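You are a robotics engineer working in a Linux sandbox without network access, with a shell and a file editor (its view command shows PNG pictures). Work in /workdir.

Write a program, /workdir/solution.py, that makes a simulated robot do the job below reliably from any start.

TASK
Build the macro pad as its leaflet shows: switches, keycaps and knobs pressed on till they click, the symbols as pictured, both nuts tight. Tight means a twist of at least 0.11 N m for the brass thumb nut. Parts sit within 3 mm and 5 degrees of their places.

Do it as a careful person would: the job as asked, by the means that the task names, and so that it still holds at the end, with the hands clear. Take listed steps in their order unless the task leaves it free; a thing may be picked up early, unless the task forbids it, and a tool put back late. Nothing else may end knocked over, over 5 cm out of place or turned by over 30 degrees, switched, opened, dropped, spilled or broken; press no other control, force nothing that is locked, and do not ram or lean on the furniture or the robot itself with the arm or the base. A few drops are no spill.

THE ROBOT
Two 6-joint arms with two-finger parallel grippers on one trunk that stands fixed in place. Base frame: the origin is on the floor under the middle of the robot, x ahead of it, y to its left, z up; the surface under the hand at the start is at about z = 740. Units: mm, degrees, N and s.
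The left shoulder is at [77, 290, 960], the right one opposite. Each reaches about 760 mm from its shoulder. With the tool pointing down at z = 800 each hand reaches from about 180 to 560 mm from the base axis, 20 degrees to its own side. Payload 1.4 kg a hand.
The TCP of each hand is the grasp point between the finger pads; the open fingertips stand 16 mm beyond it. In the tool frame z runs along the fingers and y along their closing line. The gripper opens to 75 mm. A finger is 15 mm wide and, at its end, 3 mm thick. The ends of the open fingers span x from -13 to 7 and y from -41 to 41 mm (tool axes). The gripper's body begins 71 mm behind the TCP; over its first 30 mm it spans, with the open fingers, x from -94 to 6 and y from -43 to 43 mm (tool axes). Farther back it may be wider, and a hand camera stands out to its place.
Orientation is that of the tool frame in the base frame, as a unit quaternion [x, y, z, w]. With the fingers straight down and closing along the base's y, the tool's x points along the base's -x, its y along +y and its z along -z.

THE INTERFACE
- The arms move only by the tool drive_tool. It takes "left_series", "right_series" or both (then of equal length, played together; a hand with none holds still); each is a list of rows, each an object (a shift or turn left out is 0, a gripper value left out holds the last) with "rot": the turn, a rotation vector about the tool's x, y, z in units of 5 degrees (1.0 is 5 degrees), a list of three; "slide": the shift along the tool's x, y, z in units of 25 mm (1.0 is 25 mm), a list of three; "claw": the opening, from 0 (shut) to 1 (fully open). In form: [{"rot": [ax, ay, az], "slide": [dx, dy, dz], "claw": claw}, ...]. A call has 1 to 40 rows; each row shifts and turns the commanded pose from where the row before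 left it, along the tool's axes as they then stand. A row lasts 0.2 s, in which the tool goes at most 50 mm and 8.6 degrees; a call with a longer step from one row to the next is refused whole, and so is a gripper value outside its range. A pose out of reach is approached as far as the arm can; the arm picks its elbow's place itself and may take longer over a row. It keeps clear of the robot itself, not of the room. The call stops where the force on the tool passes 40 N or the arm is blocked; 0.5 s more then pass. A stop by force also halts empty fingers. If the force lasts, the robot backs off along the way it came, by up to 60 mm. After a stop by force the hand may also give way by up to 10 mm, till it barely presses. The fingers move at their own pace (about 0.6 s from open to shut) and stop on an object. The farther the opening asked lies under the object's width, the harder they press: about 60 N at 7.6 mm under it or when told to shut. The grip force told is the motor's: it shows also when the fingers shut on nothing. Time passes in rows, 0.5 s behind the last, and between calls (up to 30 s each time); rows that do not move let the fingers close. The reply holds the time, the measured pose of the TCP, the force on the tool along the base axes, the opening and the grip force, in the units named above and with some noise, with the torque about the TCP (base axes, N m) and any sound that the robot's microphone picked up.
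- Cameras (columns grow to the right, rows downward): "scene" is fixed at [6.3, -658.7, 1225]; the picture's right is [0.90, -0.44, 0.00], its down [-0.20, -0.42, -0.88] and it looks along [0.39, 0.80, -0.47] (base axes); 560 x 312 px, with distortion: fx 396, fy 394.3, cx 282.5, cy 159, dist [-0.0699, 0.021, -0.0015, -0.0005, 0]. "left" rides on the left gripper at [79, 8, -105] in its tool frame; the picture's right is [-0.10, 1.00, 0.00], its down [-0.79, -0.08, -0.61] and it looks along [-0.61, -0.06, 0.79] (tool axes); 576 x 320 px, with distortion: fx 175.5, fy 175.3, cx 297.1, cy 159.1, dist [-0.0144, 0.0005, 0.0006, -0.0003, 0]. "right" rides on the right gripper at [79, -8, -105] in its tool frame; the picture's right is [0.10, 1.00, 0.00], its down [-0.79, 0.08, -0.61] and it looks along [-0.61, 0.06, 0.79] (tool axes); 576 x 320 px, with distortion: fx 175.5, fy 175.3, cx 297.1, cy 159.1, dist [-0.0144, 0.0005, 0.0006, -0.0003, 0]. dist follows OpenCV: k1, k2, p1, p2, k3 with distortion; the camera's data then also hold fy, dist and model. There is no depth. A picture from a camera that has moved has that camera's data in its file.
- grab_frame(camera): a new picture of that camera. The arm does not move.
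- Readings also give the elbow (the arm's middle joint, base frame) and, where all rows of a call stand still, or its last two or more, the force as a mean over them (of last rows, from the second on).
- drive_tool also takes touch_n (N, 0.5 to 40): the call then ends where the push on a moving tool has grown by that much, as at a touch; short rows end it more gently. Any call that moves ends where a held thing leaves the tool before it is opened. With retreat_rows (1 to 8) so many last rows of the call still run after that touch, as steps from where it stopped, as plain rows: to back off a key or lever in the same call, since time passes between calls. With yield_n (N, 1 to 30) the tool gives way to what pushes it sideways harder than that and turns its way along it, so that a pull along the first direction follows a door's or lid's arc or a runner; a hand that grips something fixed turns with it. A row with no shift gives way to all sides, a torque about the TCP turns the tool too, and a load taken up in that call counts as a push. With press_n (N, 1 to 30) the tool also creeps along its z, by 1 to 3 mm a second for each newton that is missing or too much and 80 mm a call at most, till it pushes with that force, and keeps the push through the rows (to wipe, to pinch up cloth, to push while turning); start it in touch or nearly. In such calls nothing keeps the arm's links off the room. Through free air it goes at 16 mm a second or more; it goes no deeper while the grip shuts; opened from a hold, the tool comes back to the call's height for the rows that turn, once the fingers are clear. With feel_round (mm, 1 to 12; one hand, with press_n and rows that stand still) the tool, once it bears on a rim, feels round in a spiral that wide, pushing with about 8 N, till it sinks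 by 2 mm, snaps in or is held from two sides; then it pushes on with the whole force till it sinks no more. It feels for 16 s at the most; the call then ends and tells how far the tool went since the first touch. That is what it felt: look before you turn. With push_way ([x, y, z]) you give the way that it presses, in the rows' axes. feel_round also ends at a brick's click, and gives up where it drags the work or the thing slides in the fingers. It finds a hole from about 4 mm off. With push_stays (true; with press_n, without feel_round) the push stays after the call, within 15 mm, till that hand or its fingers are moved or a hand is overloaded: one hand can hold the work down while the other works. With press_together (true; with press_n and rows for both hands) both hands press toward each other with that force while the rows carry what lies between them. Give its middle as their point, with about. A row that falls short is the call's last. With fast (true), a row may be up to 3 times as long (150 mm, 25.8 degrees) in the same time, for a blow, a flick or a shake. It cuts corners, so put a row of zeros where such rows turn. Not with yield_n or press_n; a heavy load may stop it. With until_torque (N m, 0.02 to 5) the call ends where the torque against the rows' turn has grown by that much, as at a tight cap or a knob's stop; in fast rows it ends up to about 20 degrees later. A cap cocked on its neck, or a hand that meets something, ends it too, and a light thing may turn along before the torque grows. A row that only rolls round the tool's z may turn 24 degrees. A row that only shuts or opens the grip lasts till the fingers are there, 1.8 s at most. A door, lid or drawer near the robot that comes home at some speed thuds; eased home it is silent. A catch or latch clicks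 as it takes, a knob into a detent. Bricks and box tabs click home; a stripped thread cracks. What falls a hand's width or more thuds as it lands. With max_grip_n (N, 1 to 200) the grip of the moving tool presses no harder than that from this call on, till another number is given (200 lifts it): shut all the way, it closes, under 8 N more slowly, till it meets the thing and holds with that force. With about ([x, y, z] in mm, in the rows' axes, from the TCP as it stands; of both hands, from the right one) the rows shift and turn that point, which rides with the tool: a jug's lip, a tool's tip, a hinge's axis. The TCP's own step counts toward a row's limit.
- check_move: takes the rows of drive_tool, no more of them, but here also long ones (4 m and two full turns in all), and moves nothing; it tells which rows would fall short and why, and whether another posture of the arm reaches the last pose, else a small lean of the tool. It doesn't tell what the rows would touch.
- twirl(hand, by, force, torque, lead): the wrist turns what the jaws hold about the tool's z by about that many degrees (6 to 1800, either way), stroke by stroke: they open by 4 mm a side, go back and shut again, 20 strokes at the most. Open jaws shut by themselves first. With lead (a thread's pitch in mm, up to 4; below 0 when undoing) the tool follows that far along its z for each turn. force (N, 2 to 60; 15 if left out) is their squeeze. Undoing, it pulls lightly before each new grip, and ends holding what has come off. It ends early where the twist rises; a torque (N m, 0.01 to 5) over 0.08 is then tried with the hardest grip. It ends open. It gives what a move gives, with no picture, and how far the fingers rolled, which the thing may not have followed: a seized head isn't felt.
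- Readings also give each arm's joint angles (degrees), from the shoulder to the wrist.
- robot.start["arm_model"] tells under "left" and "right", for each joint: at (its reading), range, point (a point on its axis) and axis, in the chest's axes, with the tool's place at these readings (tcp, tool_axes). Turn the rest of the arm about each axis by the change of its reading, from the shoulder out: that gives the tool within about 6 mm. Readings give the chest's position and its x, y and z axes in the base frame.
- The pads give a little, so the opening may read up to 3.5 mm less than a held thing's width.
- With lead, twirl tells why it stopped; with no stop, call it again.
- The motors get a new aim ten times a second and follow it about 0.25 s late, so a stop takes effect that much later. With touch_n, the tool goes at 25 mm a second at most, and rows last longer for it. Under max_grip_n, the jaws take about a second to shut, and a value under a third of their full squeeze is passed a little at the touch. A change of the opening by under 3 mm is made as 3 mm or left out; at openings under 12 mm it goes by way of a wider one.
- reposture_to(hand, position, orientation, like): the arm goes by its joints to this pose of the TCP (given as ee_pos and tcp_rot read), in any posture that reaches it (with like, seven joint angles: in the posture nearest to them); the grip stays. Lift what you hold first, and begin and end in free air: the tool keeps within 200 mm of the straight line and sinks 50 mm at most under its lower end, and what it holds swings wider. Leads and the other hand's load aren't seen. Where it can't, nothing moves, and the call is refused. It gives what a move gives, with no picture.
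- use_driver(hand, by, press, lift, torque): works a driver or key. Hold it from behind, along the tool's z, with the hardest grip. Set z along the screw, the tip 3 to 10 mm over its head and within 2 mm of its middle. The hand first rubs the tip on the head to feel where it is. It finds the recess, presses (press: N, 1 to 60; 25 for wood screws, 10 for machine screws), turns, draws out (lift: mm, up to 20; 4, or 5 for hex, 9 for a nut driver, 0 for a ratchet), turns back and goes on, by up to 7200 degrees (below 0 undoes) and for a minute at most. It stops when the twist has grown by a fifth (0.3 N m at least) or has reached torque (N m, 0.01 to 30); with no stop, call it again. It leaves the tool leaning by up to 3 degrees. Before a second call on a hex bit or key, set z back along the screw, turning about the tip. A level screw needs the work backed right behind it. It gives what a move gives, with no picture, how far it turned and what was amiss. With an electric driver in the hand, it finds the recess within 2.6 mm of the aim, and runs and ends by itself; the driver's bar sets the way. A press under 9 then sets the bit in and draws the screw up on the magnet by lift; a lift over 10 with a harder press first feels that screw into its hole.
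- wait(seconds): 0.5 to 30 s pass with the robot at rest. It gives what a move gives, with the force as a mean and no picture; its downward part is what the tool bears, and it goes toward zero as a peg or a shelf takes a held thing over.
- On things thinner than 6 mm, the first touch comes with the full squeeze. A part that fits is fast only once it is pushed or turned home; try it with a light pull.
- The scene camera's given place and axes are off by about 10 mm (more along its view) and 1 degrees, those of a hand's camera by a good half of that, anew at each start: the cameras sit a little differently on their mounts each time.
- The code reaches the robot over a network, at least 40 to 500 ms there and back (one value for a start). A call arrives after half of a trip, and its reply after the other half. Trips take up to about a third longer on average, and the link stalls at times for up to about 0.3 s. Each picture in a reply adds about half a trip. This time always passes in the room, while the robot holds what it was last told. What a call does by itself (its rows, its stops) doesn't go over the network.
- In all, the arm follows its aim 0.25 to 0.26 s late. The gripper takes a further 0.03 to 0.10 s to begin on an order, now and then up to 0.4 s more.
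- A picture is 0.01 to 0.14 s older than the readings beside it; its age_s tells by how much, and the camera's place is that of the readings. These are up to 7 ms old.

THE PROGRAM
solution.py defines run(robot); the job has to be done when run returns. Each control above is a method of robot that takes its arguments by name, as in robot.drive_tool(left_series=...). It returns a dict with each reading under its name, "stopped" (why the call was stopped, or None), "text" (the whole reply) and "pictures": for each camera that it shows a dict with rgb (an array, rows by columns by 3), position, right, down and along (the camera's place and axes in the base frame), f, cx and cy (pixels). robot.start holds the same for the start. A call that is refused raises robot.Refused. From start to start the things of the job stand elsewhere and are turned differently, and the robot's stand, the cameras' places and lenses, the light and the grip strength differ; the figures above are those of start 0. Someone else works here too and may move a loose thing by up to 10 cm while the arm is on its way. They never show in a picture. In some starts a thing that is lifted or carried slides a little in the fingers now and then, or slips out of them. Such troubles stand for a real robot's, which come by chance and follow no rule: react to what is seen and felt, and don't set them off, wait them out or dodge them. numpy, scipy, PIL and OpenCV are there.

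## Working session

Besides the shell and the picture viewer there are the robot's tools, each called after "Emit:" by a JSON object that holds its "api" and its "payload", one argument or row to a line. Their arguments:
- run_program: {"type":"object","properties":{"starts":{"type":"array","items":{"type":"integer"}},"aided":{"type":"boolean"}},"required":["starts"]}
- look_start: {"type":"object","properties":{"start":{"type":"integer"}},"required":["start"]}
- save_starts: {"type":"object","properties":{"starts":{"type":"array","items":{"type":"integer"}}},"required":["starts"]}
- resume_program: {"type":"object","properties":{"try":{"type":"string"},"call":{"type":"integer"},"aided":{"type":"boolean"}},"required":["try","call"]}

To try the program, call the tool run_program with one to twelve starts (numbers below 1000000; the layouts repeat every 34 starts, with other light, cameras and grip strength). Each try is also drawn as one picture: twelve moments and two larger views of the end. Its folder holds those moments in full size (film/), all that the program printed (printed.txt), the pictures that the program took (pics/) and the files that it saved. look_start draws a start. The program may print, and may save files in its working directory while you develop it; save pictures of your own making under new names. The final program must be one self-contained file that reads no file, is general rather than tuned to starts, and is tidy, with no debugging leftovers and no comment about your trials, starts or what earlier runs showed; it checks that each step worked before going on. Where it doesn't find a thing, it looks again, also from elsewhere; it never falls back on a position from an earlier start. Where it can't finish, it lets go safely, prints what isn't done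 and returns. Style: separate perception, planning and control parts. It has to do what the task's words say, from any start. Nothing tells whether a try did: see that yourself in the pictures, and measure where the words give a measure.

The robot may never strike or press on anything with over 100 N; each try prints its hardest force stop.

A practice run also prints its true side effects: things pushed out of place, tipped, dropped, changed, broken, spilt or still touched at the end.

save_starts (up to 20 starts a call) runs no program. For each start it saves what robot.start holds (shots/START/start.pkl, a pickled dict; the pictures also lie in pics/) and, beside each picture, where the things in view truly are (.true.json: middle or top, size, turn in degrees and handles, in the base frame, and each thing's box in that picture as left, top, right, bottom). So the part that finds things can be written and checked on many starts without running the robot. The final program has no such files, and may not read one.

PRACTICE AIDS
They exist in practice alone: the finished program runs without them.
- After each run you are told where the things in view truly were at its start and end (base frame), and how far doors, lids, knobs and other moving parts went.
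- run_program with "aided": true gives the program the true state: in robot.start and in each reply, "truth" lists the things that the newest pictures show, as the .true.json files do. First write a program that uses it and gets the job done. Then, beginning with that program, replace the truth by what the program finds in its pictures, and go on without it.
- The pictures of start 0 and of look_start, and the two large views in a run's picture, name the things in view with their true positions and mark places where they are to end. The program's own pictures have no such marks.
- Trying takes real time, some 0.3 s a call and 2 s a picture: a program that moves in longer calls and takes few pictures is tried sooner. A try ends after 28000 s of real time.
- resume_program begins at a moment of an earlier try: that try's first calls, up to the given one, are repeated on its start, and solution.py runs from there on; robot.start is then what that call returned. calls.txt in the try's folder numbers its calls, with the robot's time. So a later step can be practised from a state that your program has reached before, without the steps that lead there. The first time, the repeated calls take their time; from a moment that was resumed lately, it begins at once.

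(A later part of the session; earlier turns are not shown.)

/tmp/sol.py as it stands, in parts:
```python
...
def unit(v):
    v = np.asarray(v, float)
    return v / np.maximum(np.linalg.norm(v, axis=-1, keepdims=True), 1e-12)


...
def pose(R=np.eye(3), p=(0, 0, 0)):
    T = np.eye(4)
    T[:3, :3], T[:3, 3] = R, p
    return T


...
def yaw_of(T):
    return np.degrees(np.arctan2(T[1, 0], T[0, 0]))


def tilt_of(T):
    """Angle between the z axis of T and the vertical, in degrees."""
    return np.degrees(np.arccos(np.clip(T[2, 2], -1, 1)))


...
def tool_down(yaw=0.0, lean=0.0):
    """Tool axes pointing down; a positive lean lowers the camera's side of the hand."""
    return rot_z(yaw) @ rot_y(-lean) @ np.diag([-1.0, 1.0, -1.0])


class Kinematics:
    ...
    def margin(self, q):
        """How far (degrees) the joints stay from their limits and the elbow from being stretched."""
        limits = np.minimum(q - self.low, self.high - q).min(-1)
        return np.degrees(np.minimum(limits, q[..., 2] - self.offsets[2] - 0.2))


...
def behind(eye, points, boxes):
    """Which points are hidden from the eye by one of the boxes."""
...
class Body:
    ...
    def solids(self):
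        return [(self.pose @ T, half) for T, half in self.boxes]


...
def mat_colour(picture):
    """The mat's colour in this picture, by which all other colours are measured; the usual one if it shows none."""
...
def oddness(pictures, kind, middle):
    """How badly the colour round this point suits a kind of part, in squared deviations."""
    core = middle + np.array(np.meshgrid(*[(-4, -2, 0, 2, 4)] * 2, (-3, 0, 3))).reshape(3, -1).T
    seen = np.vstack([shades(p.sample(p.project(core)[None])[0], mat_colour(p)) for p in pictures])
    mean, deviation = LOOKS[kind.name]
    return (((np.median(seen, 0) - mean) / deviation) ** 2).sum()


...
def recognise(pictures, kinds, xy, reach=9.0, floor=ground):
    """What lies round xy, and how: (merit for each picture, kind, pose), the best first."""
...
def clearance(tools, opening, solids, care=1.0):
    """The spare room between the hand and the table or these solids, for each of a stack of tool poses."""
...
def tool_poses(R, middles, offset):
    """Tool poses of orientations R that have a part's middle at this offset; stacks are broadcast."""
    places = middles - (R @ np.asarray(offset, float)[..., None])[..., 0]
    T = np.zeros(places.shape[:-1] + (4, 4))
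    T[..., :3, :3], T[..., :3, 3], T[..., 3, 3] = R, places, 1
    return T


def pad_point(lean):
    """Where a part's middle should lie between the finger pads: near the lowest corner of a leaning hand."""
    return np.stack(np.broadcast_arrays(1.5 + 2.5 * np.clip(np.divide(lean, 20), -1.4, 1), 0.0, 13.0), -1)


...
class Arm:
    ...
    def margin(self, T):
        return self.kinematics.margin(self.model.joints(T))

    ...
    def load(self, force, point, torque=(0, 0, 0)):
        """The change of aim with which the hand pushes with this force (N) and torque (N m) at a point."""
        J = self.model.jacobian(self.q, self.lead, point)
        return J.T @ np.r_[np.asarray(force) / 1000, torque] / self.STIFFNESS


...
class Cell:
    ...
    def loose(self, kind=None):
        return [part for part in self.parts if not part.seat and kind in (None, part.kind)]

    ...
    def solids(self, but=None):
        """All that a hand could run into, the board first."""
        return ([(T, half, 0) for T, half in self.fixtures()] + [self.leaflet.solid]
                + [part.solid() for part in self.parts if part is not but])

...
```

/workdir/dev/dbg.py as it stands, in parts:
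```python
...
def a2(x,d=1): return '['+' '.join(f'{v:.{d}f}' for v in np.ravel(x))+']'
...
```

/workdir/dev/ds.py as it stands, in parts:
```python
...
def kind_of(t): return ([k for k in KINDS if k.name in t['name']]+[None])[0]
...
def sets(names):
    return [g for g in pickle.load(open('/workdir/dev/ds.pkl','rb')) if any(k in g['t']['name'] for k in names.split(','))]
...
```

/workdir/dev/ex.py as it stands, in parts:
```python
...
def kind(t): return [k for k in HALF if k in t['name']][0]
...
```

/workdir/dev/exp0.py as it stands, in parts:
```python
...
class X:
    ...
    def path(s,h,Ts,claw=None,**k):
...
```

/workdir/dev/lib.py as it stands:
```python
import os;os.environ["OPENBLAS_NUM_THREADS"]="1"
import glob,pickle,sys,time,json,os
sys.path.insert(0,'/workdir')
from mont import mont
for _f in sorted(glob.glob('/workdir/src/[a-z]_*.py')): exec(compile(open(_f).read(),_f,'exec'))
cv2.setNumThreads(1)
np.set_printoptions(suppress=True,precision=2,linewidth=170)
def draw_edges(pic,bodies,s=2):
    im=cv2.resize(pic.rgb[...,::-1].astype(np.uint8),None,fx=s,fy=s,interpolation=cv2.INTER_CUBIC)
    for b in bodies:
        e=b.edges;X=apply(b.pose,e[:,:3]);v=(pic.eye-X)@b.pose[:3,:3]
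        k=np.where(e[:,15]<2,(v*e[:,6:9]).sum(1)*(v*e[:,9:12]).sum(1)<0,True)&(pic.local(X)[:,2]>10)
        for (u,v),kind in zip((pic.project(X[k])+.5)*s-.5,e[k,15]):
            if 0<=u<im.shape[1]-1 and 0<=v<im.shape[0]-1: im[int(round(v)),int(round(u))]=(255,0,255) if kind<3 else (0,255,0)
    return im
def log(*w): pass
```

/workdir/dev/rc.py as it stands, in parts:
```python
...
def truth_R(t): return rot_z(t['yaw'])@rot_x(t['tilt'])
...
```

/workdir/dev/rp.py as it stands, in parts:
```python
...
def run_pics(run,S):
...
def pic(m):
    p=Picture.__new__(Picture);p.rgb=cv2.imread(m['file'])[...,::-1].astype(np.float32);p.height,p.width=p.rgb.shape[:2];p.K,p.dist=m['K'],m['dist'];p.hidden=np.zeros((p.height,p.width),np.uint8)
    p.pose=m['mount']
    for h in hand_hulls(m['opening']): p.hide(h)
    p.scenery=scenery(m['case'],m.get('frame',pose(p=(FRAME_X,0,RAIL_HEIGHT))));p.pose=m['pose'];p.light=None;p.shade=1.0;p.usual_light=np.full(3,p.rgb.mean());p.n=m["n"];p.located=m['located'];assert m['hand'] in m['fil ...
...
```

```bash
cd /workdir; export OMP_NUM_THREADS=1 OPENBLAS_NUM_THREADS=1; cat src/b_models.py | head -120; cat > /tmp/a2.py <<'E'
import sys;sys.path.insert(0,'/workdir/dev')
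from dbg import *
n,job,steps,origin=pickle.load(open('/workdir/runs/047_start18/1119.ck','rb'))
c=job.cell
p=[q for q in c.loose() if "white" in q.kind.name][0]
S=c.solids(p)
for lean in (38,45,52):
  for yaw in (0,15):
    for off in [(0,0,0),(0,0,1.4),(2.5,0,3.5),(2.5,0,6)]:
      T=tool_poses(np.array([tool_down(yaw,lean)]),p.pose[:3,3],pad_point(lean)+off)
      print(lean,yaw,off,c.arms[1].margin(T).round(),[(i,clearance(T,28,[s],.3).round(1)[0]) for i,s in enumerate(S) if clearance(T,28,[s],.3)[0]<1.5])
for i,s in enumerate(S): print(i,s[0][:3,3].round(),s[1].round())
E
python /tmp/a2.py
```

```text
# =============================================================================
# What the things look like (mm). The world frame lies in the middle of the
# board's top: x toward the leaflet, y along the board to the left, z up.
# =============================================================================
TABLE_Z = -12.0
BOARD = np.array([120.0, 300.0])          # half sizes
MAT = np.array([114.0, 294.0])
PADS = [(75, 275), (75, 225), (75, 175), (10, 250), (10, 200)]
PAD_HALF, PAD_HEIGHT = 7.0, 3.5
RAILS_Y, RAIL = (-85.0, 85.0), np.array([28.0, 7.0])
FRAME_X, CASE_X = -60.0, 55.0             # where the kit's board carries them
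LEAFLET, LEAFLET_LEAN = (210.0, 297.0), 26.0   # half its width and its height; degrees from the vertical

# The case's frame lies in the middle of its top, the wooden frame's in the middle of its underside.
PLATE = np.array([28.0, 133.0])
CASE_HEIGHT, CASE_FEET, FRAME_HEIGHT, RAIL_HEIGHT = 20.0, 1.5, 6.0, 10.0
SOCKETS_Y = 44.0 + 19.05 * np.array([2, 1, 0, -1, -2])
SOCKET_HALF = 7.2
SHAFTS_Y, SHAFT_HEIGHT = (-35.0, -75.0), 16.0
STUDS_Y, STUD_HEIGHT = (118.0, -118.0), 14.0
WINDOW_Y, WINDOW = 44.0, np.array([10.0, 48.1])

# A finger in the tool frame: its flat front, then (z, x of its back edge, thickness) from the tip upward.
FINGER_FRONT, FINGER_TIP, WIDEST = 7.0, 16.0, 75.0
FINGER = np.array([(16, -4, 2.85), (-12, -25, 7.7), (-47.6, -45, 21.9), (-62, -52, 25)])
PALM = np.array([(-94, -47, -135), (8, 47, -62)], float)
SLIDEWAY = np.array([(-91, -63, -141), (3, 63, -101)], float)
CAMERA = np.array([(62, -26, -128), (98, 26, -92)], float)
WRIST = np.array([(-35, -35, -230), (35, 35, -135)], float)
PLINTH = (162.0, 872.0)                   # the front and the top of what the arms stand on, in the base frame
SHOULDER_ROOM = 88.0                      # how near the camera may come to its own arm's shoulder


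def ground(points):
    """The height of the table, the board or one of its pads under these points."""
    xy = np.asarray(points, float)[..., :2]
    on_pad = (np.abs(xy[..., None, :] - PADS).max(-1) < PAD_HALF).any(-1)
    return np.where((np.abs(xy) < BOARD).all(-1), on_pad * PAD_HEIGHT, TABLE_Z)


def material(colour, brightness, tint, gloss=0.0, mirror=0.0):
    """Mean and inverse covariance of a face's colour, as a multiple of the mat's. A mirror may show the wood."""
    colour, wood = np.array(colour, float), mirror * np.array([0.3, -0.1, -0.45])
    varies = brightness ** 2 * np.outer(colour, colour) + np.outer(wood, wood) + gloss ** 2 + tint ** 2 * np.eye(3)
    return colour, np.linalg.inv(varies)


MATERIALS = {
    "ground": material((1, 1, 1), 3, 3),
    "black": material((0.35, 0.33, 0.33), 0.4, 0.05),
    "hole": material((0.25, 0.2, 0.15), 0.5, 0.12),
    "milky": material((1.5, 1.35, 1.25), 0.35, 0.08),
    "stem": material((1.1, 0.35, 0.3), 0.35, 0.1, 0.1),
    "knurl": material((0.8, 0.48, 0.14), 0.8, 0.1, 0.1),
    "brass": material((1.3, 0.9, 0.3), 1.4, 0.15, 0.9),
    "steel wall": material((0.75, 0.75, 0.7), 0.6, 0.1, mirror=1.0),
    "steel rim": material((1.4, 1.3, 1.2), 0.7, 0.15, mirror=0.5),
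    "steel": material((1.0, 0.93, 0.87), 1.1, 0.1, mirror=0.4),
    "bore": material((0.6, 0.56, 0.53), 1.0, 0.1, mirror=0.2),
    "ink": material((0.4, 0.35, 0.25), 0.5, 0.15),
    "paint": material((1.8, 1.7, 1.6), 0.3, 0.15),
    "white": material((1.6, 1.45, 1.35), 0.35, 0.08),
    "green": material((0.45, 0.95, 0.5), 0.35, 0.08, 0.1),
    "red": material((1.4, 0.35, 0.3), 0.35, 0.08, 0.1),
    "blue": material((0.35, 0.6, 1.1), 0.35, 0.08, 0.1),
    "yellow": material((1.7, 1.2, 0.25), 0.35, 0.1, 0.1),
}


# The middling colour of each kind of part against the mat's (see `shades`), and how much it varies.
LOOKS = {
    "switch": ((0.15, -0.07, -0.1), (0.09, 0.04, 0.3)),
    "nut": ((0.29, -0.91, -0.78), (0.05, 0.12, 0.2)),
    "knob": ((0.05, -0.03, 0.0), (0.03, 0.04, 0.3)),
    "white keycap": ((0.06, -0.08, 0.25), (0.03, 0.035, 0.17)),
    "green keycap": ((-0.57, -0.43, -0.36), (0.11, 0.07, 0.25)),
    "red keycap": ((0.99, -0.13, -0.49), (0.16, 0.06, 0.25)),
    "blue keycap": ((-0.34, 0.43, -0.42), (0.1, 0.08, 0.25)),
    "yellow keycap": ((0.23, -1.08, -0.25), (0.05, 0.12, 0.15)),
}


def square(half, z):
    return np.array([(half, -half, z), (half, half, z), (-half, half, z), (-half, -half, z)], float)


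def circle(radius, z, count=16):
    angles = np.linspace(0, 2 * np.pi, count, endpoint=False)
    radius *= 1 + 3.3 / count ** 2
    return np.c_[radius * np.cos(angles), radius * np.sin(angles), np.full(count, z)]


def walls(low, high, stuff):
    """The faces between two rings, as (corners, material)."""
    return [(np.array([low[i - 1], low[i], high[i], high[i - 1]]), stuff) for i in range(len(low))]


def block(low, high, stuff, ends=None):
    return walls(low, high, stuff) + [(low[::-1], ends or stuff), (high, ends or stuff)]


def sectors(ring, stuff, count=4):
    """A round, shiny top in pieces, as it is seldom lit evenly."""
    closed, step = np.vstack([ring, ring[:1]]), len(ring) // count
    return [(np.vstack([ring.mean(0), closed[i:i + step + 1]]), stuff) for i in range(0, len(ring), step)]


def bar(left, right, half_left, half_right):
    """A piece of a symbol that is symmetric about the x axis."""
    return [(left, -half_left), (right, -half_right), (right, half_right), (left, half_left)]


class Kind:
    """A kind of small part: blocks stacked along z, the origin in the middle. `period` is the turn about z
    that leaves it as it was (0: any) and `tilts` are the ways in which it may lie."""
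    LABELS = 255                          # those that no face takes are left for what lies round the part

    def __init__(self, name, family, count, height, width, period, tilts, faces):
38 0 (0, 0, 0) [-23.] [(12, np.float64(-2.6)), (13, np.float64(-8.6))]
38 0 (0, 0, 1.4) [-22.] [(12, np.float64(-1.5)), (13, np.float64(-7.5))]
38 0 (2.5, 0, 3.5) [-23.] [(13, np.float64(-4.3))]
38 0 (2.5, 0, 6) [-22.] [(13, np.float64(-2.3))]
38 15 (0, 0, 0) [-19.] [(12, np.float64(-2.6)), (13, np.float64(-8.6))]
38 15 (0, 0, 1.4) [-19.] [(12, np.float64(-1.5)), (13, np.float64(-7.5))]
38 15 (2.5, 0, 3.5) [-19.] [(13, np.float64(-4.3))]
38 15 (2.5, 0, 6) [-19.] [(13, np.float64(-2.3))]
45 0 (0, 0, 0) [-1.] [(0, np.float64(0.0)), (12, np.float64(-4.5)), (13, np.float64(-0.2))]
45 0 (0, 0, 1.4) [1.] [(0, np.float64(1.0)), (12, np.float64(-5.5)), (13, np.float64(0.8))]
45 0 (2.5, 0, 3.5) [0.] [(12, np.float64(-8.8)), (13, np.float64(1.2))]
45 0 (2.5, 0, 6) [3.] [(12, np.float64(-10.5)), (13, np.float64(-0.5))]
45 15 (0, 0, 0) [12.] [(0, np.float64(0.0)), (12, np.float64(-4.5)), (13, np.float64(-0.2))]
45 15 (0, 0, 1.4) [13.] [(0, np.float64(1.0)), (12, np.float64(-5.5)), (13, np.float64(0.8))]
45 15 (2.5, 0, 3.5) [13.] [(12, np.float64(-8.8)), (13, np.float64(1.2))]
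45 15 (2.5, 0, 6) [14.] [(12, np.float64(-10.5)), (13, np.float64(-0.5))]
52 0 (0, 0, 0) [24.] [(0, np.float64(-5.2)), (1, np.float64(-5.2)), (2, np.float64(-5.2)), (3, np.float64(-5.2)), (4, np.float64(-5.2)), (5, np.float64(-5.2)), (6, np.float64(-5.2)), (7, np.float64(-5.2)), (8, np.float64(-5.2)), (9, np.float64(-5.2)), (10, np.float64(-5.2)), (11, np.float64(-5.2)), (12, np.float64(-8.4)), (13, np.float64(-5.5)), (14, np.float64(-5.2)), (15, np.float64(-5.2)), (16, np.float64(-5.2)), (17, np.float64(-5.2)), (18, np.float64(-5.2)), (19, np.float64(-5.2)), (20, np.float64(-5.2)), (21, np.float64(-5.2)), (22, np.float64(-5.2)), (23, np.float64(-5.2)), (24, np.float64(-5.2)), (25, np.float64(-5.2)), (26, np.float64(-5.2)), (27, np.float64(-5.2))]
52 0 (0, 0, 1.4) [25.] [(0, np.float64(-4.3)), (1, np.float64(-4.3)), (2, np.float64(-4.3)), (3, np.float64(-4.3)), (4, np.float64(-4.3)), (5, np.float64(-4.3)), (6, np.float64(-4.3)), (7, np.float64(-4.3)), (8, np.float64(-4.3)), (9, np.float64(-4.3)), (10, np.float64(-4.3)), (11, np.float64(-4.3)), (12, np.float64(-7.5)), (13, np.float64(-6.4)), (14, np.float64(-4.3)), (15, np.float64(-4.3)), (16, np.float64(-4.3)), (17, np.float64(-4.3)), (18, np.float64(-4.3)), (19, np.float64(-4.3)), (20, np.float64(-4.3)), (21, np.float64(-4.3)), (22, np.float64(-4.3)), (23, np.float64(-4.3)), (24, np.float64(-4.3)), (25, np.float64(-4.3)), (26, np.float64(-4.3)), (27, np.float64(-4.3))]
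52 0 (2.5, 0, 3.5) [25.] [(0, np.float64(-3.1)), (1, np.float64(-1.1)), (2, np.float64(-1.1)), (3, np.float64(-1.1)), (4, np.float64(-1.1)), (5, np.float64(-1.1)), (6, np.float64(-1.1)), (7, np.float64(-1.1)), (8, np.float64(-1.1)), (9, np.float64(-1.1)), (10, np.float64(-1.1)), (11, np.float64(-1.1)), (12, np.float64(-4.2)), (13, np.float64(-9.6)), (14, np.float64(-1.1)), (15, np.float64(-1.1)), (16, np.float64(-1.1)), (17, np.float64(-1.1)), (18, np.float64(-1.1)), (19, np.float64(-1.1)), (20, np.float64(-1.1)), (21, np.float64(-1.1)), (22, np.float64(-1.1)), (23, np.float64(-1.1)), (24, np.float64(-1.1)), (25, np.float64(-1.1)), (26, np.float64(-1.1)), (27, np.float64(-1.1))]
52 0 (2.5, 0, 6) [26.] [(0, np.float64(-4.7)), (1, np.float64(0.5)), (2, np.float64(0.5)), (3, np.float64(0.5)), (4, np.float64(0.5)), (5, np.float64(0.5)), (6, np.float64(0.5)), (7, np.float64(0.5)), (8, np.float64(0.5)), (9, np.float64(0.5)), (10, np.float64(0.5)), (11, np.float64(0.5)), (12, np.float64(-2.7)), (13, np.float64(-8.7)), (14, np.float64(0.5)), (15, np.float64(0.5)), (16, np.float64(0.5)), (17, np.float64(0.5)), (18, np.float64(0.5)), (19, np.float64(0.5)), (20, np.float64(0.5)), (21, np.float64(0.5)), (22, np.float64(0.5)), (23, np.float64(0.5)), (24, np.float64(0.5)), (25, np.float64(0.5)), (26, np.float64(0.5)), (27, np.float64(0.5))]
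52 15 (0, 0, 0) [31.] [(0, np.float64(-5.2)), (1, np.float64(-5.2)), (2, np.float64(-5.2)), (3, np.float64(-5.2)), (4, np.float64(-5.2)), (5, np.float64(-5.2)), (6, np.float64(-5.2)), (7, np.float64(-5.2)), (8, np.float64(-5.2)), (9, np.float64(-5.2)), (10, np.float64(-5.2)), (11, np.float64(-5.2)), (12, np.float64(-9.5)), (13, np.float64(-5.5)), (14, np.float64(-5.2)), (15, np.float64(-5.2)), (16, np.float64(-5.2)), (17, np.float64(-5.2)), (18, np.float64(-5.2)), (19, np.float64(-5.2)), (20, np.float64(-5.2)), (21, np.float64(-5.2)), (22, np.float64(-5.2)), (23, np.float64(-5.2)), (24, np.float64(-5.2)), (25, np.float64(-5.2)), (26, np.float64(-5.2)), (27, np.float64(-5.2))]
52 15 (0, 0, 1.4) [31.] [(0, np.float64(-4.3)), (1, np.float64(-4.3)), (2, np.float64(-4.3)), (3, np.float64(-4.3)), (4, np.float64(-4.3)), (5, np.float64(-4.3)), (6, np.float64(-4.3)), (7, np.float64(-4.3)), (8, np.float64(-4.3)), (9, np.float64(-4.3)), (10, np.float64(-4.3)), (11, np.float64(-4.3)), (12, np.float64(-9.8)), (13, np.float64(-6.4)), (14, np.float64(-4.3)), (15, np.float64(-4.3)), (16, np.float64(-4.3)), (17, np.float64(-4.3)), (18, np.float64(-4.3)), (19, np.float64(-4.3)), (20, np.float64(-4.3)), (21, np.float64(-4.3)), (22, np.float64(-4.3)), (23, np.float64(-4.3)), (24, np.float64(-4.3)), (25, np.float64(-4.3)), (26, np.float64(-4.3)), (27, np.float64(-4.3))]
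52 15 (2.5, 0, 3.5) [32.] [(0, np.float64(-3.1)), (1, np.float64(-1.1)), (2, np.float64(-1.1)), (3, np.float64(-1.1)), (4, np.float64(-1.1)), (5, np.float64(-1.1)), (6, np.float64(-1.1)), (7, np.float64(-1.1)), (8, np.float64(-1.1)), (9, np.float64(-1.1)), (10, np.float64(-1.1)), (11, np.float64(-1.1)), (12, np.float64(-9.7)), (13, np.float64(-9.6)), (14, np.float64(-1.1)), (15, np.float64(-1.1)), (16, np.float64(-1.1)), (17, np.float64(-1.1)), (18, np.float64(-1.1)), (19, np.float64(-1.1)), (20, np.float64(-1.1)), (21, np.float64(-1.1)), (22, np.float64(-1.1)), (23, np.float64(-1.1)), (24, np.float64(-1.1)), (25, np.float64(-1.1)), (26, np.float64(-1.1)), (27, np.float64(-1.1))]
52 15 (2.5, 0, 6) [33.] [(0, np.float64(-4.7)), (1, np.float64(0.5)), (2, np.float64(0.5)), (3, np.float64(0.5)), (4, np.float64(0.5)), (5, np.float64(0.5)), (6, np.float64(0.5)), (7, np.float64(0.5)), (8, np.float64(0.5)), (9, np.float64(0.5)), (10, np.float64(0.5)), (11, np.float64(0.5)), (12, np.float64(-7.8)), (13, np.float64(-8.7)), (14, np.float64(0.5)), (15, np.float64(0.5)), (16, np.float64(0.5)), (17, np.float64(0.5)), (18, np.float64(0.5)), (19, np.float64(0.5)), (20, np.float64(0.5)), (21, np.float64(0.5)), (22, np.float64(0.5)), (23, np.float64(0.5)), (24, np.float64(0.5)), (25, np.float64(0.5)), (26, np.float64(0.5)), (27, np.float64(0.5))]
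0 [ 0.  0. -6.] [120. 300.   6.]
1 [ 75. 275.   2.] [7. 7. 2.]
2 [ 75. 225.   2.] [7. 7. 2.]
3 [ 75. 175.   2.] [7. 7. 2.]
4 [ 10. 250.   2.] [7. 7. 2.]
5 [ 10. 200.   2.] [7. 7. 2.]
6 [-60. -85.   5.] [28.  7.  5.]
7 [-60.  85.   5.] [28.  7.  5.]
8 [ 11. 116.  27.] [2. 2. 7.]
9 [  19. -120.   27.] [2. 2. 7.]
10 [ 16. -37.  28.] [3. 3. 8.]
11 [ 17. -77.  28.] [3. 3. 8.]
12 [15. -2. 10.] [ 28. 133.  10.]
13 [15. -2. 18.] [ 28. 133.   8.]
14 [351. -29.  64.] [ 76. 216. 181.]
15 [-145.  -65.   -3.] [11. 11.  8.]
16 [13. 61. 33.] [9. 9. 6.]
17 [-141. -313.   -3.] [11. 11.  8.]
18 [  12. -329.   -5.] [9. 9. 6.]
19 [  84. -281.    7.] [9. 9. 6.]
20 [12. 80. 22.] [8. 8. 8.]
21 [13. 61. 22.] [8. 8. 8.]
22 [14. 42. 22.] [8. 8. 8.]
23 [ 11. 116.  33.] [8. 8. 7.]
24 [14. 23. 22.] [8. 8. 8.]
25 [15.  4. 22.] [8. 8. 8.]
26 [  19. -120.   33.] [8. 8. 7.]
27 [14. 42. 33.] [9. 9. 6.]
```

```bash
cd /workdir; cat dev/rp.py; sed -n 14,60p runs/047_start18/log.txt | cut -c1-250; sed -n 356,372p runs/047_start18/log.txt | cut -c1-250
```

```text
from lib import *
def run_pics(run,S):
    d=sorted(glob.glob(f'/workdir/runs/{int(run):03d}_start{S}*'))[0];M=[]
    with open(d+'/pics.pk','rb') as f:
        while 1:
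            try: M.append(pickle.load(f))
            except EOFError: break
    F=sorted([f for f in glob.glob(d+'/pics/*.png') if not os.path.basename(f).startswith('000_')],key=lambda f:int(os.path.basename(f).split('_')[0]))
    F=F[len(F)-len(M):] if len(F)>=len(M) else F
    return {m['n']:dict(m,file=f) for m,f in zip(M,F)}
def pic(m):
    p=Picture.__new__(Picture);p.rgb=cv2.imread(m['file'])[...,::-1].astype(np.float32);p.height,p.width=p.rgb.shape[:2];p.K,p.dist=m['K'],m['dist'];p.hidden=np.zeros((p.height,p.width),np.uint8)
    p.pose=m['mount']
    for h in hand_hulls(m['opening']): p.hide(h)
    p.scenery=scenery(m['case'],m.get('frame',pose(p=(FRAME_X,0,RAIL_HEIGHT))));p.pose=m['pose'];p.light=None;p.shade=1.0;p.usual_light=np.full(3,p.rgb.mean());p.n=m["n"];p.located=m['located'];assert m['hand'] in m['file'];return p
def crop(p,P,mm=17,size=150,label=''):
    uv=p.project(P);r=mm*p.K[0,0]/p.local(P)[2]
    u,v=np.meshgrid(np.linspace(-r,r,size)+uv[0],np.linspace(-r,r,size)+uv[1])
    im=cv2.remap(p.rgb.astype(np.uint8),u.astype(np.float32),v.astype(np.float32),cv2.INTER_CUBIC)[::-1,::-1,::-1].copy()
    im=np.clip(im*min(2.5,110/np.median(p.rgb)),0,255).astype(np.uint8)
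    cv2.putText(im,label or str(p.n),(2,10),0,0.35,(255,0,255),1);return im
def tip(m): return apply(m['pose']@inverse(m['mount']),(1.5,0,13))
if __name__=='__main__':
    # rp.py run start mode n...   mode: f (full, edges) | t (tip crop) | x,y,z (crop at a point)
    a=sys.argv;M=run_pics(a[1],a[2]);ims=[]
    N=[]
    for w in a[4:]: N+=[n for n in M if int(w.split('-')[0])<=n<=int(w.split('-')[-1])]
    for n in N:
        m=M[n];p=pic(m)
        if a[3]=='f':
            im=draw_edges(p,[Body(case_edges(),m['case']),Body(board_edges())],1)[::-1,::-1].copy();cv2.putText(im,str(n),(2,12),0,.45,(255,0,255),1);ims.append(im)
        elif a[3][0]=='t': ims.append(crop(p,tip(m),float(a[3][1:] or 30),200))
        else:
            v=list(map(float,a[3].split(',')));ims.append(crop(p,np.array(v[:3]),(v+[25])[3],200))
    mont(ims,'/workdir/v/a.png',2 if a[3]=='f' else min(6,len(ims)),1)
def moves(d):
    M=[]
    with open(d+'/moves.pk','rb') as f:
        while 1:
            try: M.append(pickle.load(f))
            except EOFError: break
    return M
20 DONE finding the board clock 43 real 28 cpu 5
58 spots (2.70 (10 -330)) (2.70 (-107 170)) (2.70 (80 -282)) (2.60 (-10 350)) (2.60 (-105 -190)) (2.60 (170 -290)) (2.00 (5 190)) (1.80 (-82 262)) (1.80 (-90 247)) (1.70 (-137 -315)) (1.70 (157 -35)) (1.70 (-2 172)) (1.60 (-142 247)) (1.50 (-142 -65)
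64 inspect [-142.5 -65.0 -5.0] 3 705 knob [-144.6 -64.6 -3.4]y0t0 (#60 #62 #64) <knob [-145 -65 -4] y-65 t0>
70 inspect [-105.0 -190.0 7.0] 3 596 green keycap [-103.9 -192.0 6.6]y61t0 (#66 #68 #70) <green [-104 -192 6] y61 t0>
76 inspect [-137.5 -315.0 -5.0] 3 955 knob [-140.7 -312.8 -3.4]y0t0 (#72 #74 #76) <knob [-141 -313 -4] y83 t0>
82 inspect [10.0 -330.0 -5.0] 3 543 yellow keycap [12.1 -328.9 -5.4]y-178t0 (#78 #80 #82) <yellow [12 -329 -6] y-178 t0>
84 inspect [80.0 -282.5 7.0] 3 1136 blue keycap [84.0 -280.9 6.7]y111t0 (#82 #56 #84) <blue [84 -281 6] y112 t0>
90 locate 1 ((83 91) (180 205) (52 124)) [0.7 1.8 0.6][0.2 0.0 0.0] 
90 inspect [170.0 -290.0 -5.0] 3 241 red keycap [174.9 -286.7 -5.5]y-43t0 (#86 #88 #90) <red [176 -286 -6] y-43 t0>
96 inspect [157.5 -35.0 -5.0] 3 120 knob [149.7 -37.2 -3.4]y0t0 (#92 #94 #96) <white [155 -35 -6] y49 t0>
96 surplus knob [149.7 -37.2 -3.4]y0t0 () 
103 inspect [-2.5 172.5 7.0] 3 693 switch [2.2 178.2 8.0]y64t0 (#99 #101 #103) <sw [2 178 8] y-26 t0>
103 inspect [5.0 190.0 7.0] 3 691 switch [2.2 178.2 8.0]y64t0 (#99 #103 #101) <sw [2 178 8] y-26 t0>
107 inspect [-90.0 247.5 7.0] 3 887 switch [-86.7 256.1 8.0]y-5t0 (#99 #105 #107) <sw [-87 256 8] y-95 t0>
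109 inspect [-142.5 247.5 -5.0] 3 877 switch [-144.7 244.0 -3.7]y80t0 (#105 #107 #109) <sw [-145 244 -4] y81 t0>
109 inspect [-107.5 170.0 7.0] 3 927 nut [-108.9 168.2 7.1]y0t0 (#101 #105 #109) <nut [-109 168 7] y155 t0>
115 inspect [-140.0 102.5 -5.0] 3 725 switch [-140.7 101.1 -3.8]y58t0 (#111 #113 #115) <sw [-141 101 -4] y-32 t0>
121 inspect [-67.5 317.5 -5.0] 3 601 switch [-64.7 322.9 -3.8]y58t0 (#117 #119 #121) <sw [-65 323 -4] y58 t0>
123 inspect [-10.0 350.0 -5.0] 3 771 nut [-10.7 348.7 -4.9]y0t0 (#117 #121 #123) <nut [-11 349 -5] y-37 t0>
128 inspect [55.0 -137.5 7.0] 3 () () [55.0 -137.5 8.0]y0t0 (#54 #126 #128) <->
128 spots (1.70 (157 -35)) (1.00 (25 107)) (0.70 (-92 125)) (0.70 (-92 -115)) (0.70 (77 -75)) 
133 inspect [25.0 107.5 7.0] 3 () () [25.0 107.5 8.0]y0t0 (#101 #130 #133) <->
137 inspect [-92.5 125.0 7.0] 3 127 knob [-98.8 119.9 10.9]y178t91 (#113 #135 #137) <->
137 surplus knob [-98.8 119.9 10.9]y178t91 () 
141 inspect [-92.5 -115.0 7.0] 3 197 knob [-98.7 -102.2 10.8]y179t91 (#62 #139 #141) <->
141 surplus knob [-98.7 -102.2 10.8]y179t91 () 
146 inspect [77.5 -75.0 7.0] 3 () () [77.5 -75.0 28.0]y0t0 (#126 #144 #146) <->
153 locate 1 ((140 143) (4 9) (8 44)) [0.0 0.2 -0.2][-0.0 -0.1 0.2] 
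184 spots (1.60 (157 -32)) 
190 inspect [157.5 -32.5 -5.0] 3 151 knob [150.0 -37.2 -3.4]y0t0 (#186 #188 #190) <white [155 -35 -6] y49 t0>
192 surplus knob [150.0 -37.2 -3.4]y0t180 () 
230 spots (1.80 (160 -32)) (1.00 (82 -70)) (0.60 (-62 -135)) (0.50 (-130 -67)) (0.50 (102 277)) (0.40 (87 -95)) (0.40 (52 -135)) (0.40 (-32 117)) (0.40 (22 -55)) 
234 inspect [82.5 -70.0 7.0] 3 () () [82.5 -70.0 28.0]y0t0 (#196 #232 #234) <->
238 inspect [-62.5 -135.0 7.0] 3 181 knob [-74.1 -143.6 11.8]y92t91 (#216 #236 #238) <->
246 surplus knob [-74.1 -143.6 11.8]y92t89 () 
252 inspect [-130.0 -67.5 -5.0] 3 277 knob [-140.9 -61.6 -3.4]y0t0 (#248 #250 #252) <knob [-145 -65 -4] y-65 t0>
258 inspect [87.5 -95.0 7.0] 3 () () [87.5 -95.0 8.0]y0t0 (#254 #256 #258) <->
260 inspect [52.5 -135.0 7.0] 3 () () [52.5 -135.0 8.0]y0t0 (#256 #194 #260) <->
260 inspect [22.5 -55.0 7.0] 3 () () [22.5 -55.0 8.0]y0t0 (#196 #232 #204) <->
267 inspect [102.5 277.5 7.0] 3 () () [102.5 277.5 8.0]y0t0 (#263 #265 #267) <->
267 inspect [-32.5 117.5 7.0] 3 () () [-32.5 117.5 23.8]y0t0 (#208 #211 #228) <->
267 stock (knob [-144.6 -64.6 -3.4]y0t0 green keycap [-103.9 -192.0 6.6]y61t0 knob [-140.7 -312.8 -3.4]y0t0 yellow keycap [12.1 -328.9 -5.4]y-178t0 blue keycap [84.0 -280.9 6.7]y111t0 red keycap [174.9 -286.7 -5.5]y-43t0 switch [2.2 178.2 8.0]y64t0 s
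267 DONE finding the parts clock 897 real 988 cpu 255
267 plan drag 0 [17.0 118.2 19.9] 2.21 left -60.0 30.0 
277 pull 3.20 [0.1 2.5 -0.0] [6.3 -1.0 -0.3] [-0.0 -2.5 0.8][0.3 0.8 -0.2] 
278 pull 4.40 [-2.1 2.9 -0.0] [8.1 -0.7 0.2] [2.1 -2.9 0.8][0.3 0.4 -0.1] 
279 pull 4.40 [-5.4 3.7 -0.0] [13.0 -2.5 -0.3] [5.4 -3.7 0.9][0.4 -0.1 -0.2] 
1117 pressed 1 2.81 0.87 #1117 <green [13 61 33] y-89 t1> case[15.1 -2.0]1.8
1119 DONE the green keycap clock 2574 real 2813 cpu 312
1119 TROUBLE a part cannot be gripped where it lies 
1120 TROUBLE a part cannot be gripped where it lies 
1121 TROUBLE a part cannot be gripped where it lies 
1122 TROUBLE a part cannot be gripped where it lies 
1123 TROUBLE a part cannot be gripped where it lies 
1124 TROUBLE a part cannot be gripped where it lies 
1125 TROUBLE a part cannot be gripped where it lies 
1126 TROUBLE a part cannot be gripped where it lies 
1127 TROUBLE a part cannot be gripped where it lies 
1128 TROUBLE a part cannot be gripped where it lies 
1129 TROUBLE a part cannot be gripped where it lies 
1130 TROUBLE a part cannot be gripped where it lies 
1130 FAILED the white keycap 
1130 plan fit yellow keycap [12.1 -328.9 -5.4]y-178t0 (right y2 l38 o28 sq1 c0.0) 4.30 90.0 
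1133 hover 285 279 283 0 [11.8 -328.8 -5.4]y-178t0 [12.9 -328.6 -6.0]y-179t0 #1133 <yellow [12 -329 -6] y-178 t0>
```

```bash
cd /workdir/dev; export OMP_NUM_THREADS=1 OPENBLAS_NUM_THREADS=1; python rp.py 47 18 155,-35,-6,25 92-96 186-190; cat > /tmp/a3.py <<'E'
import sys;sys.path.insert(0,'/workdir/dev')
from rp import *
M=run_pics(47,18)
for ns in ((92,94,96),(186,188,190)):
  V=[pic(M[n]) for n in ns]
  for p in V:
    ray=p.eye-np.array([155,-35,-6.]);print(p.n,np.linalg.norm(ray).round(),np.degrees(np.arccos(unit(ray)[2])).round(),behind(p.eye,np.array([[155,-35,-6.],[155,-35,0],[155,-35,-11]]),p.scenery), mat_colour(p))
  for kinds in (KINDS,[KEYCAPS[0]]):
    for shade in (1,.5):
      for p in V:p.shade=shade
      f=recognise(V,kinds,(157.5,-35),9)
      print(ns,shade,[(round(m),k.name,T[:3,3].round().tolist(),round(yaw_of(T)),round(tilt_of(T)),round(oddness(V,k,T[:3,3]))) for m,k,T in f[:4]])
E
python /tmp/a3.py
```

```text
92 153.0 68.0 [False False False] [81.18 81.18 81.18]
94 168.0 68.0 [False False False] [121.25 123.45 126.14]
96 209.0 68.0 [False False False] [116.96 119.77 123.05]
(92, 94, 96) 1 [(184, 'knob', [150.0, -37.0, -4.0], 0, 0, 7), (108, 'knob', [164.0, -36.0, -1.0], 0, 88, 7), (84, 'white keycap', [156.0, -35.0, -6.0], -134, 0, 17), (84, 'white keycap', [156.0, -35.0, -6.0], 46, 0, 17)]
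(92, 94, 96) 0.5 [(215, 'white keycap', [156.0, -35.0, -6.0], -133, 0, 17), (209, 'white keycap', [156.0, -35.0, -6.0], 46, 0, 17), (193, 'knob', [150.0, -37.0, -4.0], 0, 0, 7), (173, 'white keycap', [156.0, -35.0, -6.0], -40, 0, 17)]
(92, 94, 96) 1 [(94, 'white keycap', [157.0, -35.0, -6.0], 48, 0, 17), (92, 'white keycap', [157.0, -35.0, -6.0], -131, 0, 17), (38, 'white keycap', [155.0, -35.0, -6.0], -42, 0, 16), (19, 'white keycap', [156.0, -35.0, -6.0], 137, 0, 17)]
(92, 94, 96) 0.5 [(215, 'white keycap', [156.0, -35.0, -6.0], -133, 0, 17), (209, 'white keycap', [156.0, -35.0, -6.0], 46, 0, 17), (173, 'white keycap', [156.0, -35.0, -6.0], -40, 0, 17), (165, 'white keycap', [156.0, -35.0, -6.0], 140, 0, 17)]
186 151.0 68.0 [False False False] [82.08 82.08 82.08]
188 166.0 68.0 [False False False] [126.   128.34 130.65]
190 211.0 67.0 [False False False] [114.72 117.22 120.67]
(186, 188, 190) 1 [(206, 'knob', [149.0, -36.0, -4.0], 0, 0, 9), (122, 'knob', [164.0, -36.0, -1.0], 1, 88, 7), (110, 'white keycap', [155.0, -35.0, -6.0], 46, 0, 21), (98, 'white keycap', [155.0, -35.0, -6.0], -134, 0, 21)]
(186, 188, 190) 0.5 [(260, 'white keycap', [156.0, -35.0, -6.0], 49, 0, 21), (255, 'white keycap', [156.0, -35.0, -6.0], -130, 0, 21), (213, 'knob', [149.0, -37.0, -4.0], 0, 0, 9), (210, 'white keycap', [156.0, -35.0, -6.0], -41, 0, 21)]
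(186, 188, 190) 1 [(127, 'white keycap', [156.0, -35.0, -6.0], 49, 0, 21), (123, 'white keycap', [156.0, -35.0, -6.0], -131, 0, 21), (54, 'white keycap', [155.0, -35.0, -6.0], -44, 0, 22), (51, 'white keycap', [155.0, -35.0, -6.0], 136, 0, 21)]
(186, 188, 190) 0.5 [(260, 'white keycap', [156.0, -35.0, -6.0], 49, 0, 21), (255, 'white keycap', [156.0, -35.0, -6.0], -130, 0, 21), (210, 'white keycap', [156.0, -35.0, -6.0], -41, 0, 21), (195, 'white keycap', [156.0, -35.0, -6.0], 139, 0, 21)]
```

View /workdir/v/a.png

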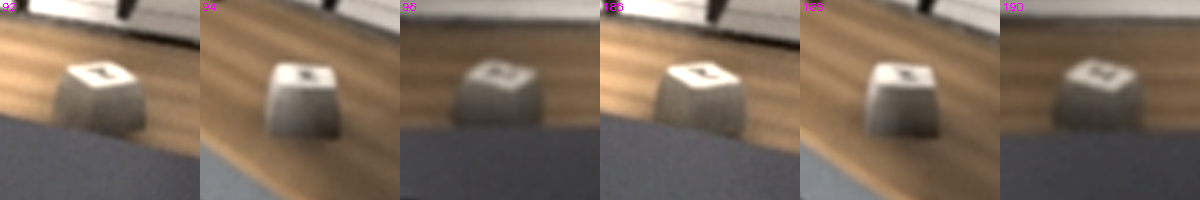

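```bash
cd /workdir/dev; cat ds.py rc.py; nproc; free -g
```

```text
# dataset of loose parts with their close views, from whole aided runs
from rp import *
from dbg import a2
def kind_of(t): return ([k for k in KINDS if k.name in t['name']]+[None])[0]
def build(a):
    run,S=a;M=run_pics(run,S);G={}
    for n,m in M.items():
        if not m['located']: continue
        p=None
        for t in m['truth']:
            k=kind_of(t)
            if not k or t['p'][2]>19: continue
            if m['hold'] is not None and np.linalg.norm(tip(m)-t['p'])<25: continue
            ray=m['pose'][:3,3]-t['p']
            if np.linalg.norm(ray)>185 or unit(ray)[2]<.3: continue
            p=p or pic(m)
            if p.local(t['p'])[2]<80 or not p.shows(p.project(t['p']+corners((-10,)*3,(10,)*3))[None]).all() or behind(p.eye,t['p'][None]-3*UP,p.scenery[:9]+p.scenery[-9:])[0]: continue
            key=([g for g in G if g[0]==t['name'] and np.linalg.norm(G[g]['t']['p']-t['p'])<1.5 and abs(G[g]['t']['tilt']-t['tilt'])<3 and abs(wrap(G[g]['t']['yaw']-t['yaw']))<4]+[(t['name'],n)])[0]
            g=G.setdefault(key,dict(t=t,views=[],run=run,S=S,rays=[]))
            if all(unit(ray)@r<.985 for r in g['rays']): g['views'].append({a:b for a,b in m.items() if a!='truth'});g['rays'].append(unit(ray))
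    return list(G.values())
def sets(names):
    return [g for g in pickle.load(open('/workdir/dev/ds.pkl','rb')) if any(k in g['t']['name'] for k in names.split(','))]
if __name__=='__main__':
    from multiprocessing import Pool
    A=[(int(d.split('/')[-1][:3]),int(d.split('start')[-1])) for d in sorted(glob.glob('/workdir/runs/04[1-9]_start*')) if os.path.exists(d+'/pics.pk')]
    D=sum(Pool(2).map(build,A),[]);pickle.dump(D,open('ds.pkl','wb'))
    import collections
    print(sorted(collections.Counter((kind_of(g['t']).family,int(round(g['t']['tilt']/45)*45)) for g in D if len(g['views'])>1).items()))
# recognition on the dataset: triples and single views
from ds import *
def truth_R(t): return rot_z(t['yaw'])@rot_x(t['tilt'])
def one(g):
    t=g['t'];k=kind_of(t);rng=np.random.default_rng(g['views'][0]['n']);V=[pic(m) for m in g['views'][:9]];out=[]
    steep=[p for p in V if unit(p.eye-t['p'])[2]>.55]
    for i in range(0,len(steep)-2,2):
        W=steep[i:i+3];R=recognise(W,KINDS,t['p'][:2]+rng.normal(0,2,2));m,kk,T=R[0]
        ang=np.degrees(np.arccos(np.clip(T[:3,2]@truth_R(t)[:,2],-1,1)));ok=kk is k and ang<25 and np.linalg.norm(T[:3,3]-t['p'])<3
        out.append((ok,f"{g['run']} {g['S']} {[p.n for p in W]} {t['name'][-6:]} {a2(t['p'],0)} y{t['yaw']:.0f} t{t['tilt']} > {kk.name} y{yaw_of(T):.0f} t{tilt_of(T):.0f} a{ang:.0f} d{np.linalg.norm(T[:3,3]-t['p']):.1f} m{m:.0f}"))
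    return out
if __name__=='__main__':
    from multiprocessing import Pool
    R=sum(Pool(2).map(one,sets(sys.argv[1]),1),[]);print(len(R),sum(not r[0] for r in R));print('\n'.join(r[1] for r in R if not r[0]))
2
               total        used        free      shared  buff/cache   available
Mem:               3           0           3           0           0           3
Swap:              0           0           0
```

```bash
cd /workdir/dev; export OMP_NUM_THREADS=1 OPENBLAS_NUM_THREADS=1; time python ds.py; cat > rc2.py <<'E'
from ds import *
from rc import truth_R
def one(g):
    t=g['t'];k=kind_of(t);rng=np.random.default_rng(g['views'][0]['n']);V=[pic(m) for m in g['views'][:3]];out=[]
    if len(V)<3: return []
    xy=t['p'][:2]+rng.normal(0,2,2);res=[]
    for shade in (1,.6):
        for p in V:p.shade=shade
        R=recognise(V,KINDS,xy);m,kk,T=R[0]
        ang=np.degrees(np.arccos(np.clip(T[:3,2]@truth_R(t)[:,2],-1,1)));ok=kk is k and ang<25 and np.linalg.norm(T[:3,3]-t['p'])<3
        res.append((ok,f"{kk.name} y{yaw_of(T):.0f} t{tilt_of(T):.0f} d{np.linalg.norm(T[:3,3]-t['p']):.1f} m{m:.0f}"))
    return [(res[0][0],res[1][0],f"{g['run']} {g['S']} {[p.n for p in V]} {t['name'][-12:]} {a2(t['p'],0)} y{t['yaw']:.0f} t{t['tilt']} > {res[0][1]} | {res[1][1]}")]
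if __name__=='__main__':
    from multiprocessing import Pool
    R=sum(Pool(2).map(one,sets(sys.argv[1]),1),[]);print(len(R),sum(not r[0] for r in R),sum(not r[1] for r in R));print('\n'.join(f'{int(r[0])}{int(r[1])} '+r[2] for r in R if r[0]!=r[1]))
E
time timeout 500 python rc2.py white,knob
```

```text
[(('keycap', 0), 184), (('keycap', 45), 8), (('keycap', 90), 24), (('keycap', 180), 7), (('knob', 0), 69), (('knob', 90), 19), (('knob', 180), 1), (('nut', 0), 71), (('nut', 90), 9), (('nut', 180), 3), (('switch', 0), 174), (('switch', 45), 1), (('switch', 90), 39)]
real	0m42.898s
user	1m17.796s
sys	0m1.903s

real	8m20.015s
user	0m0.407s
sys	0m0.056s
```

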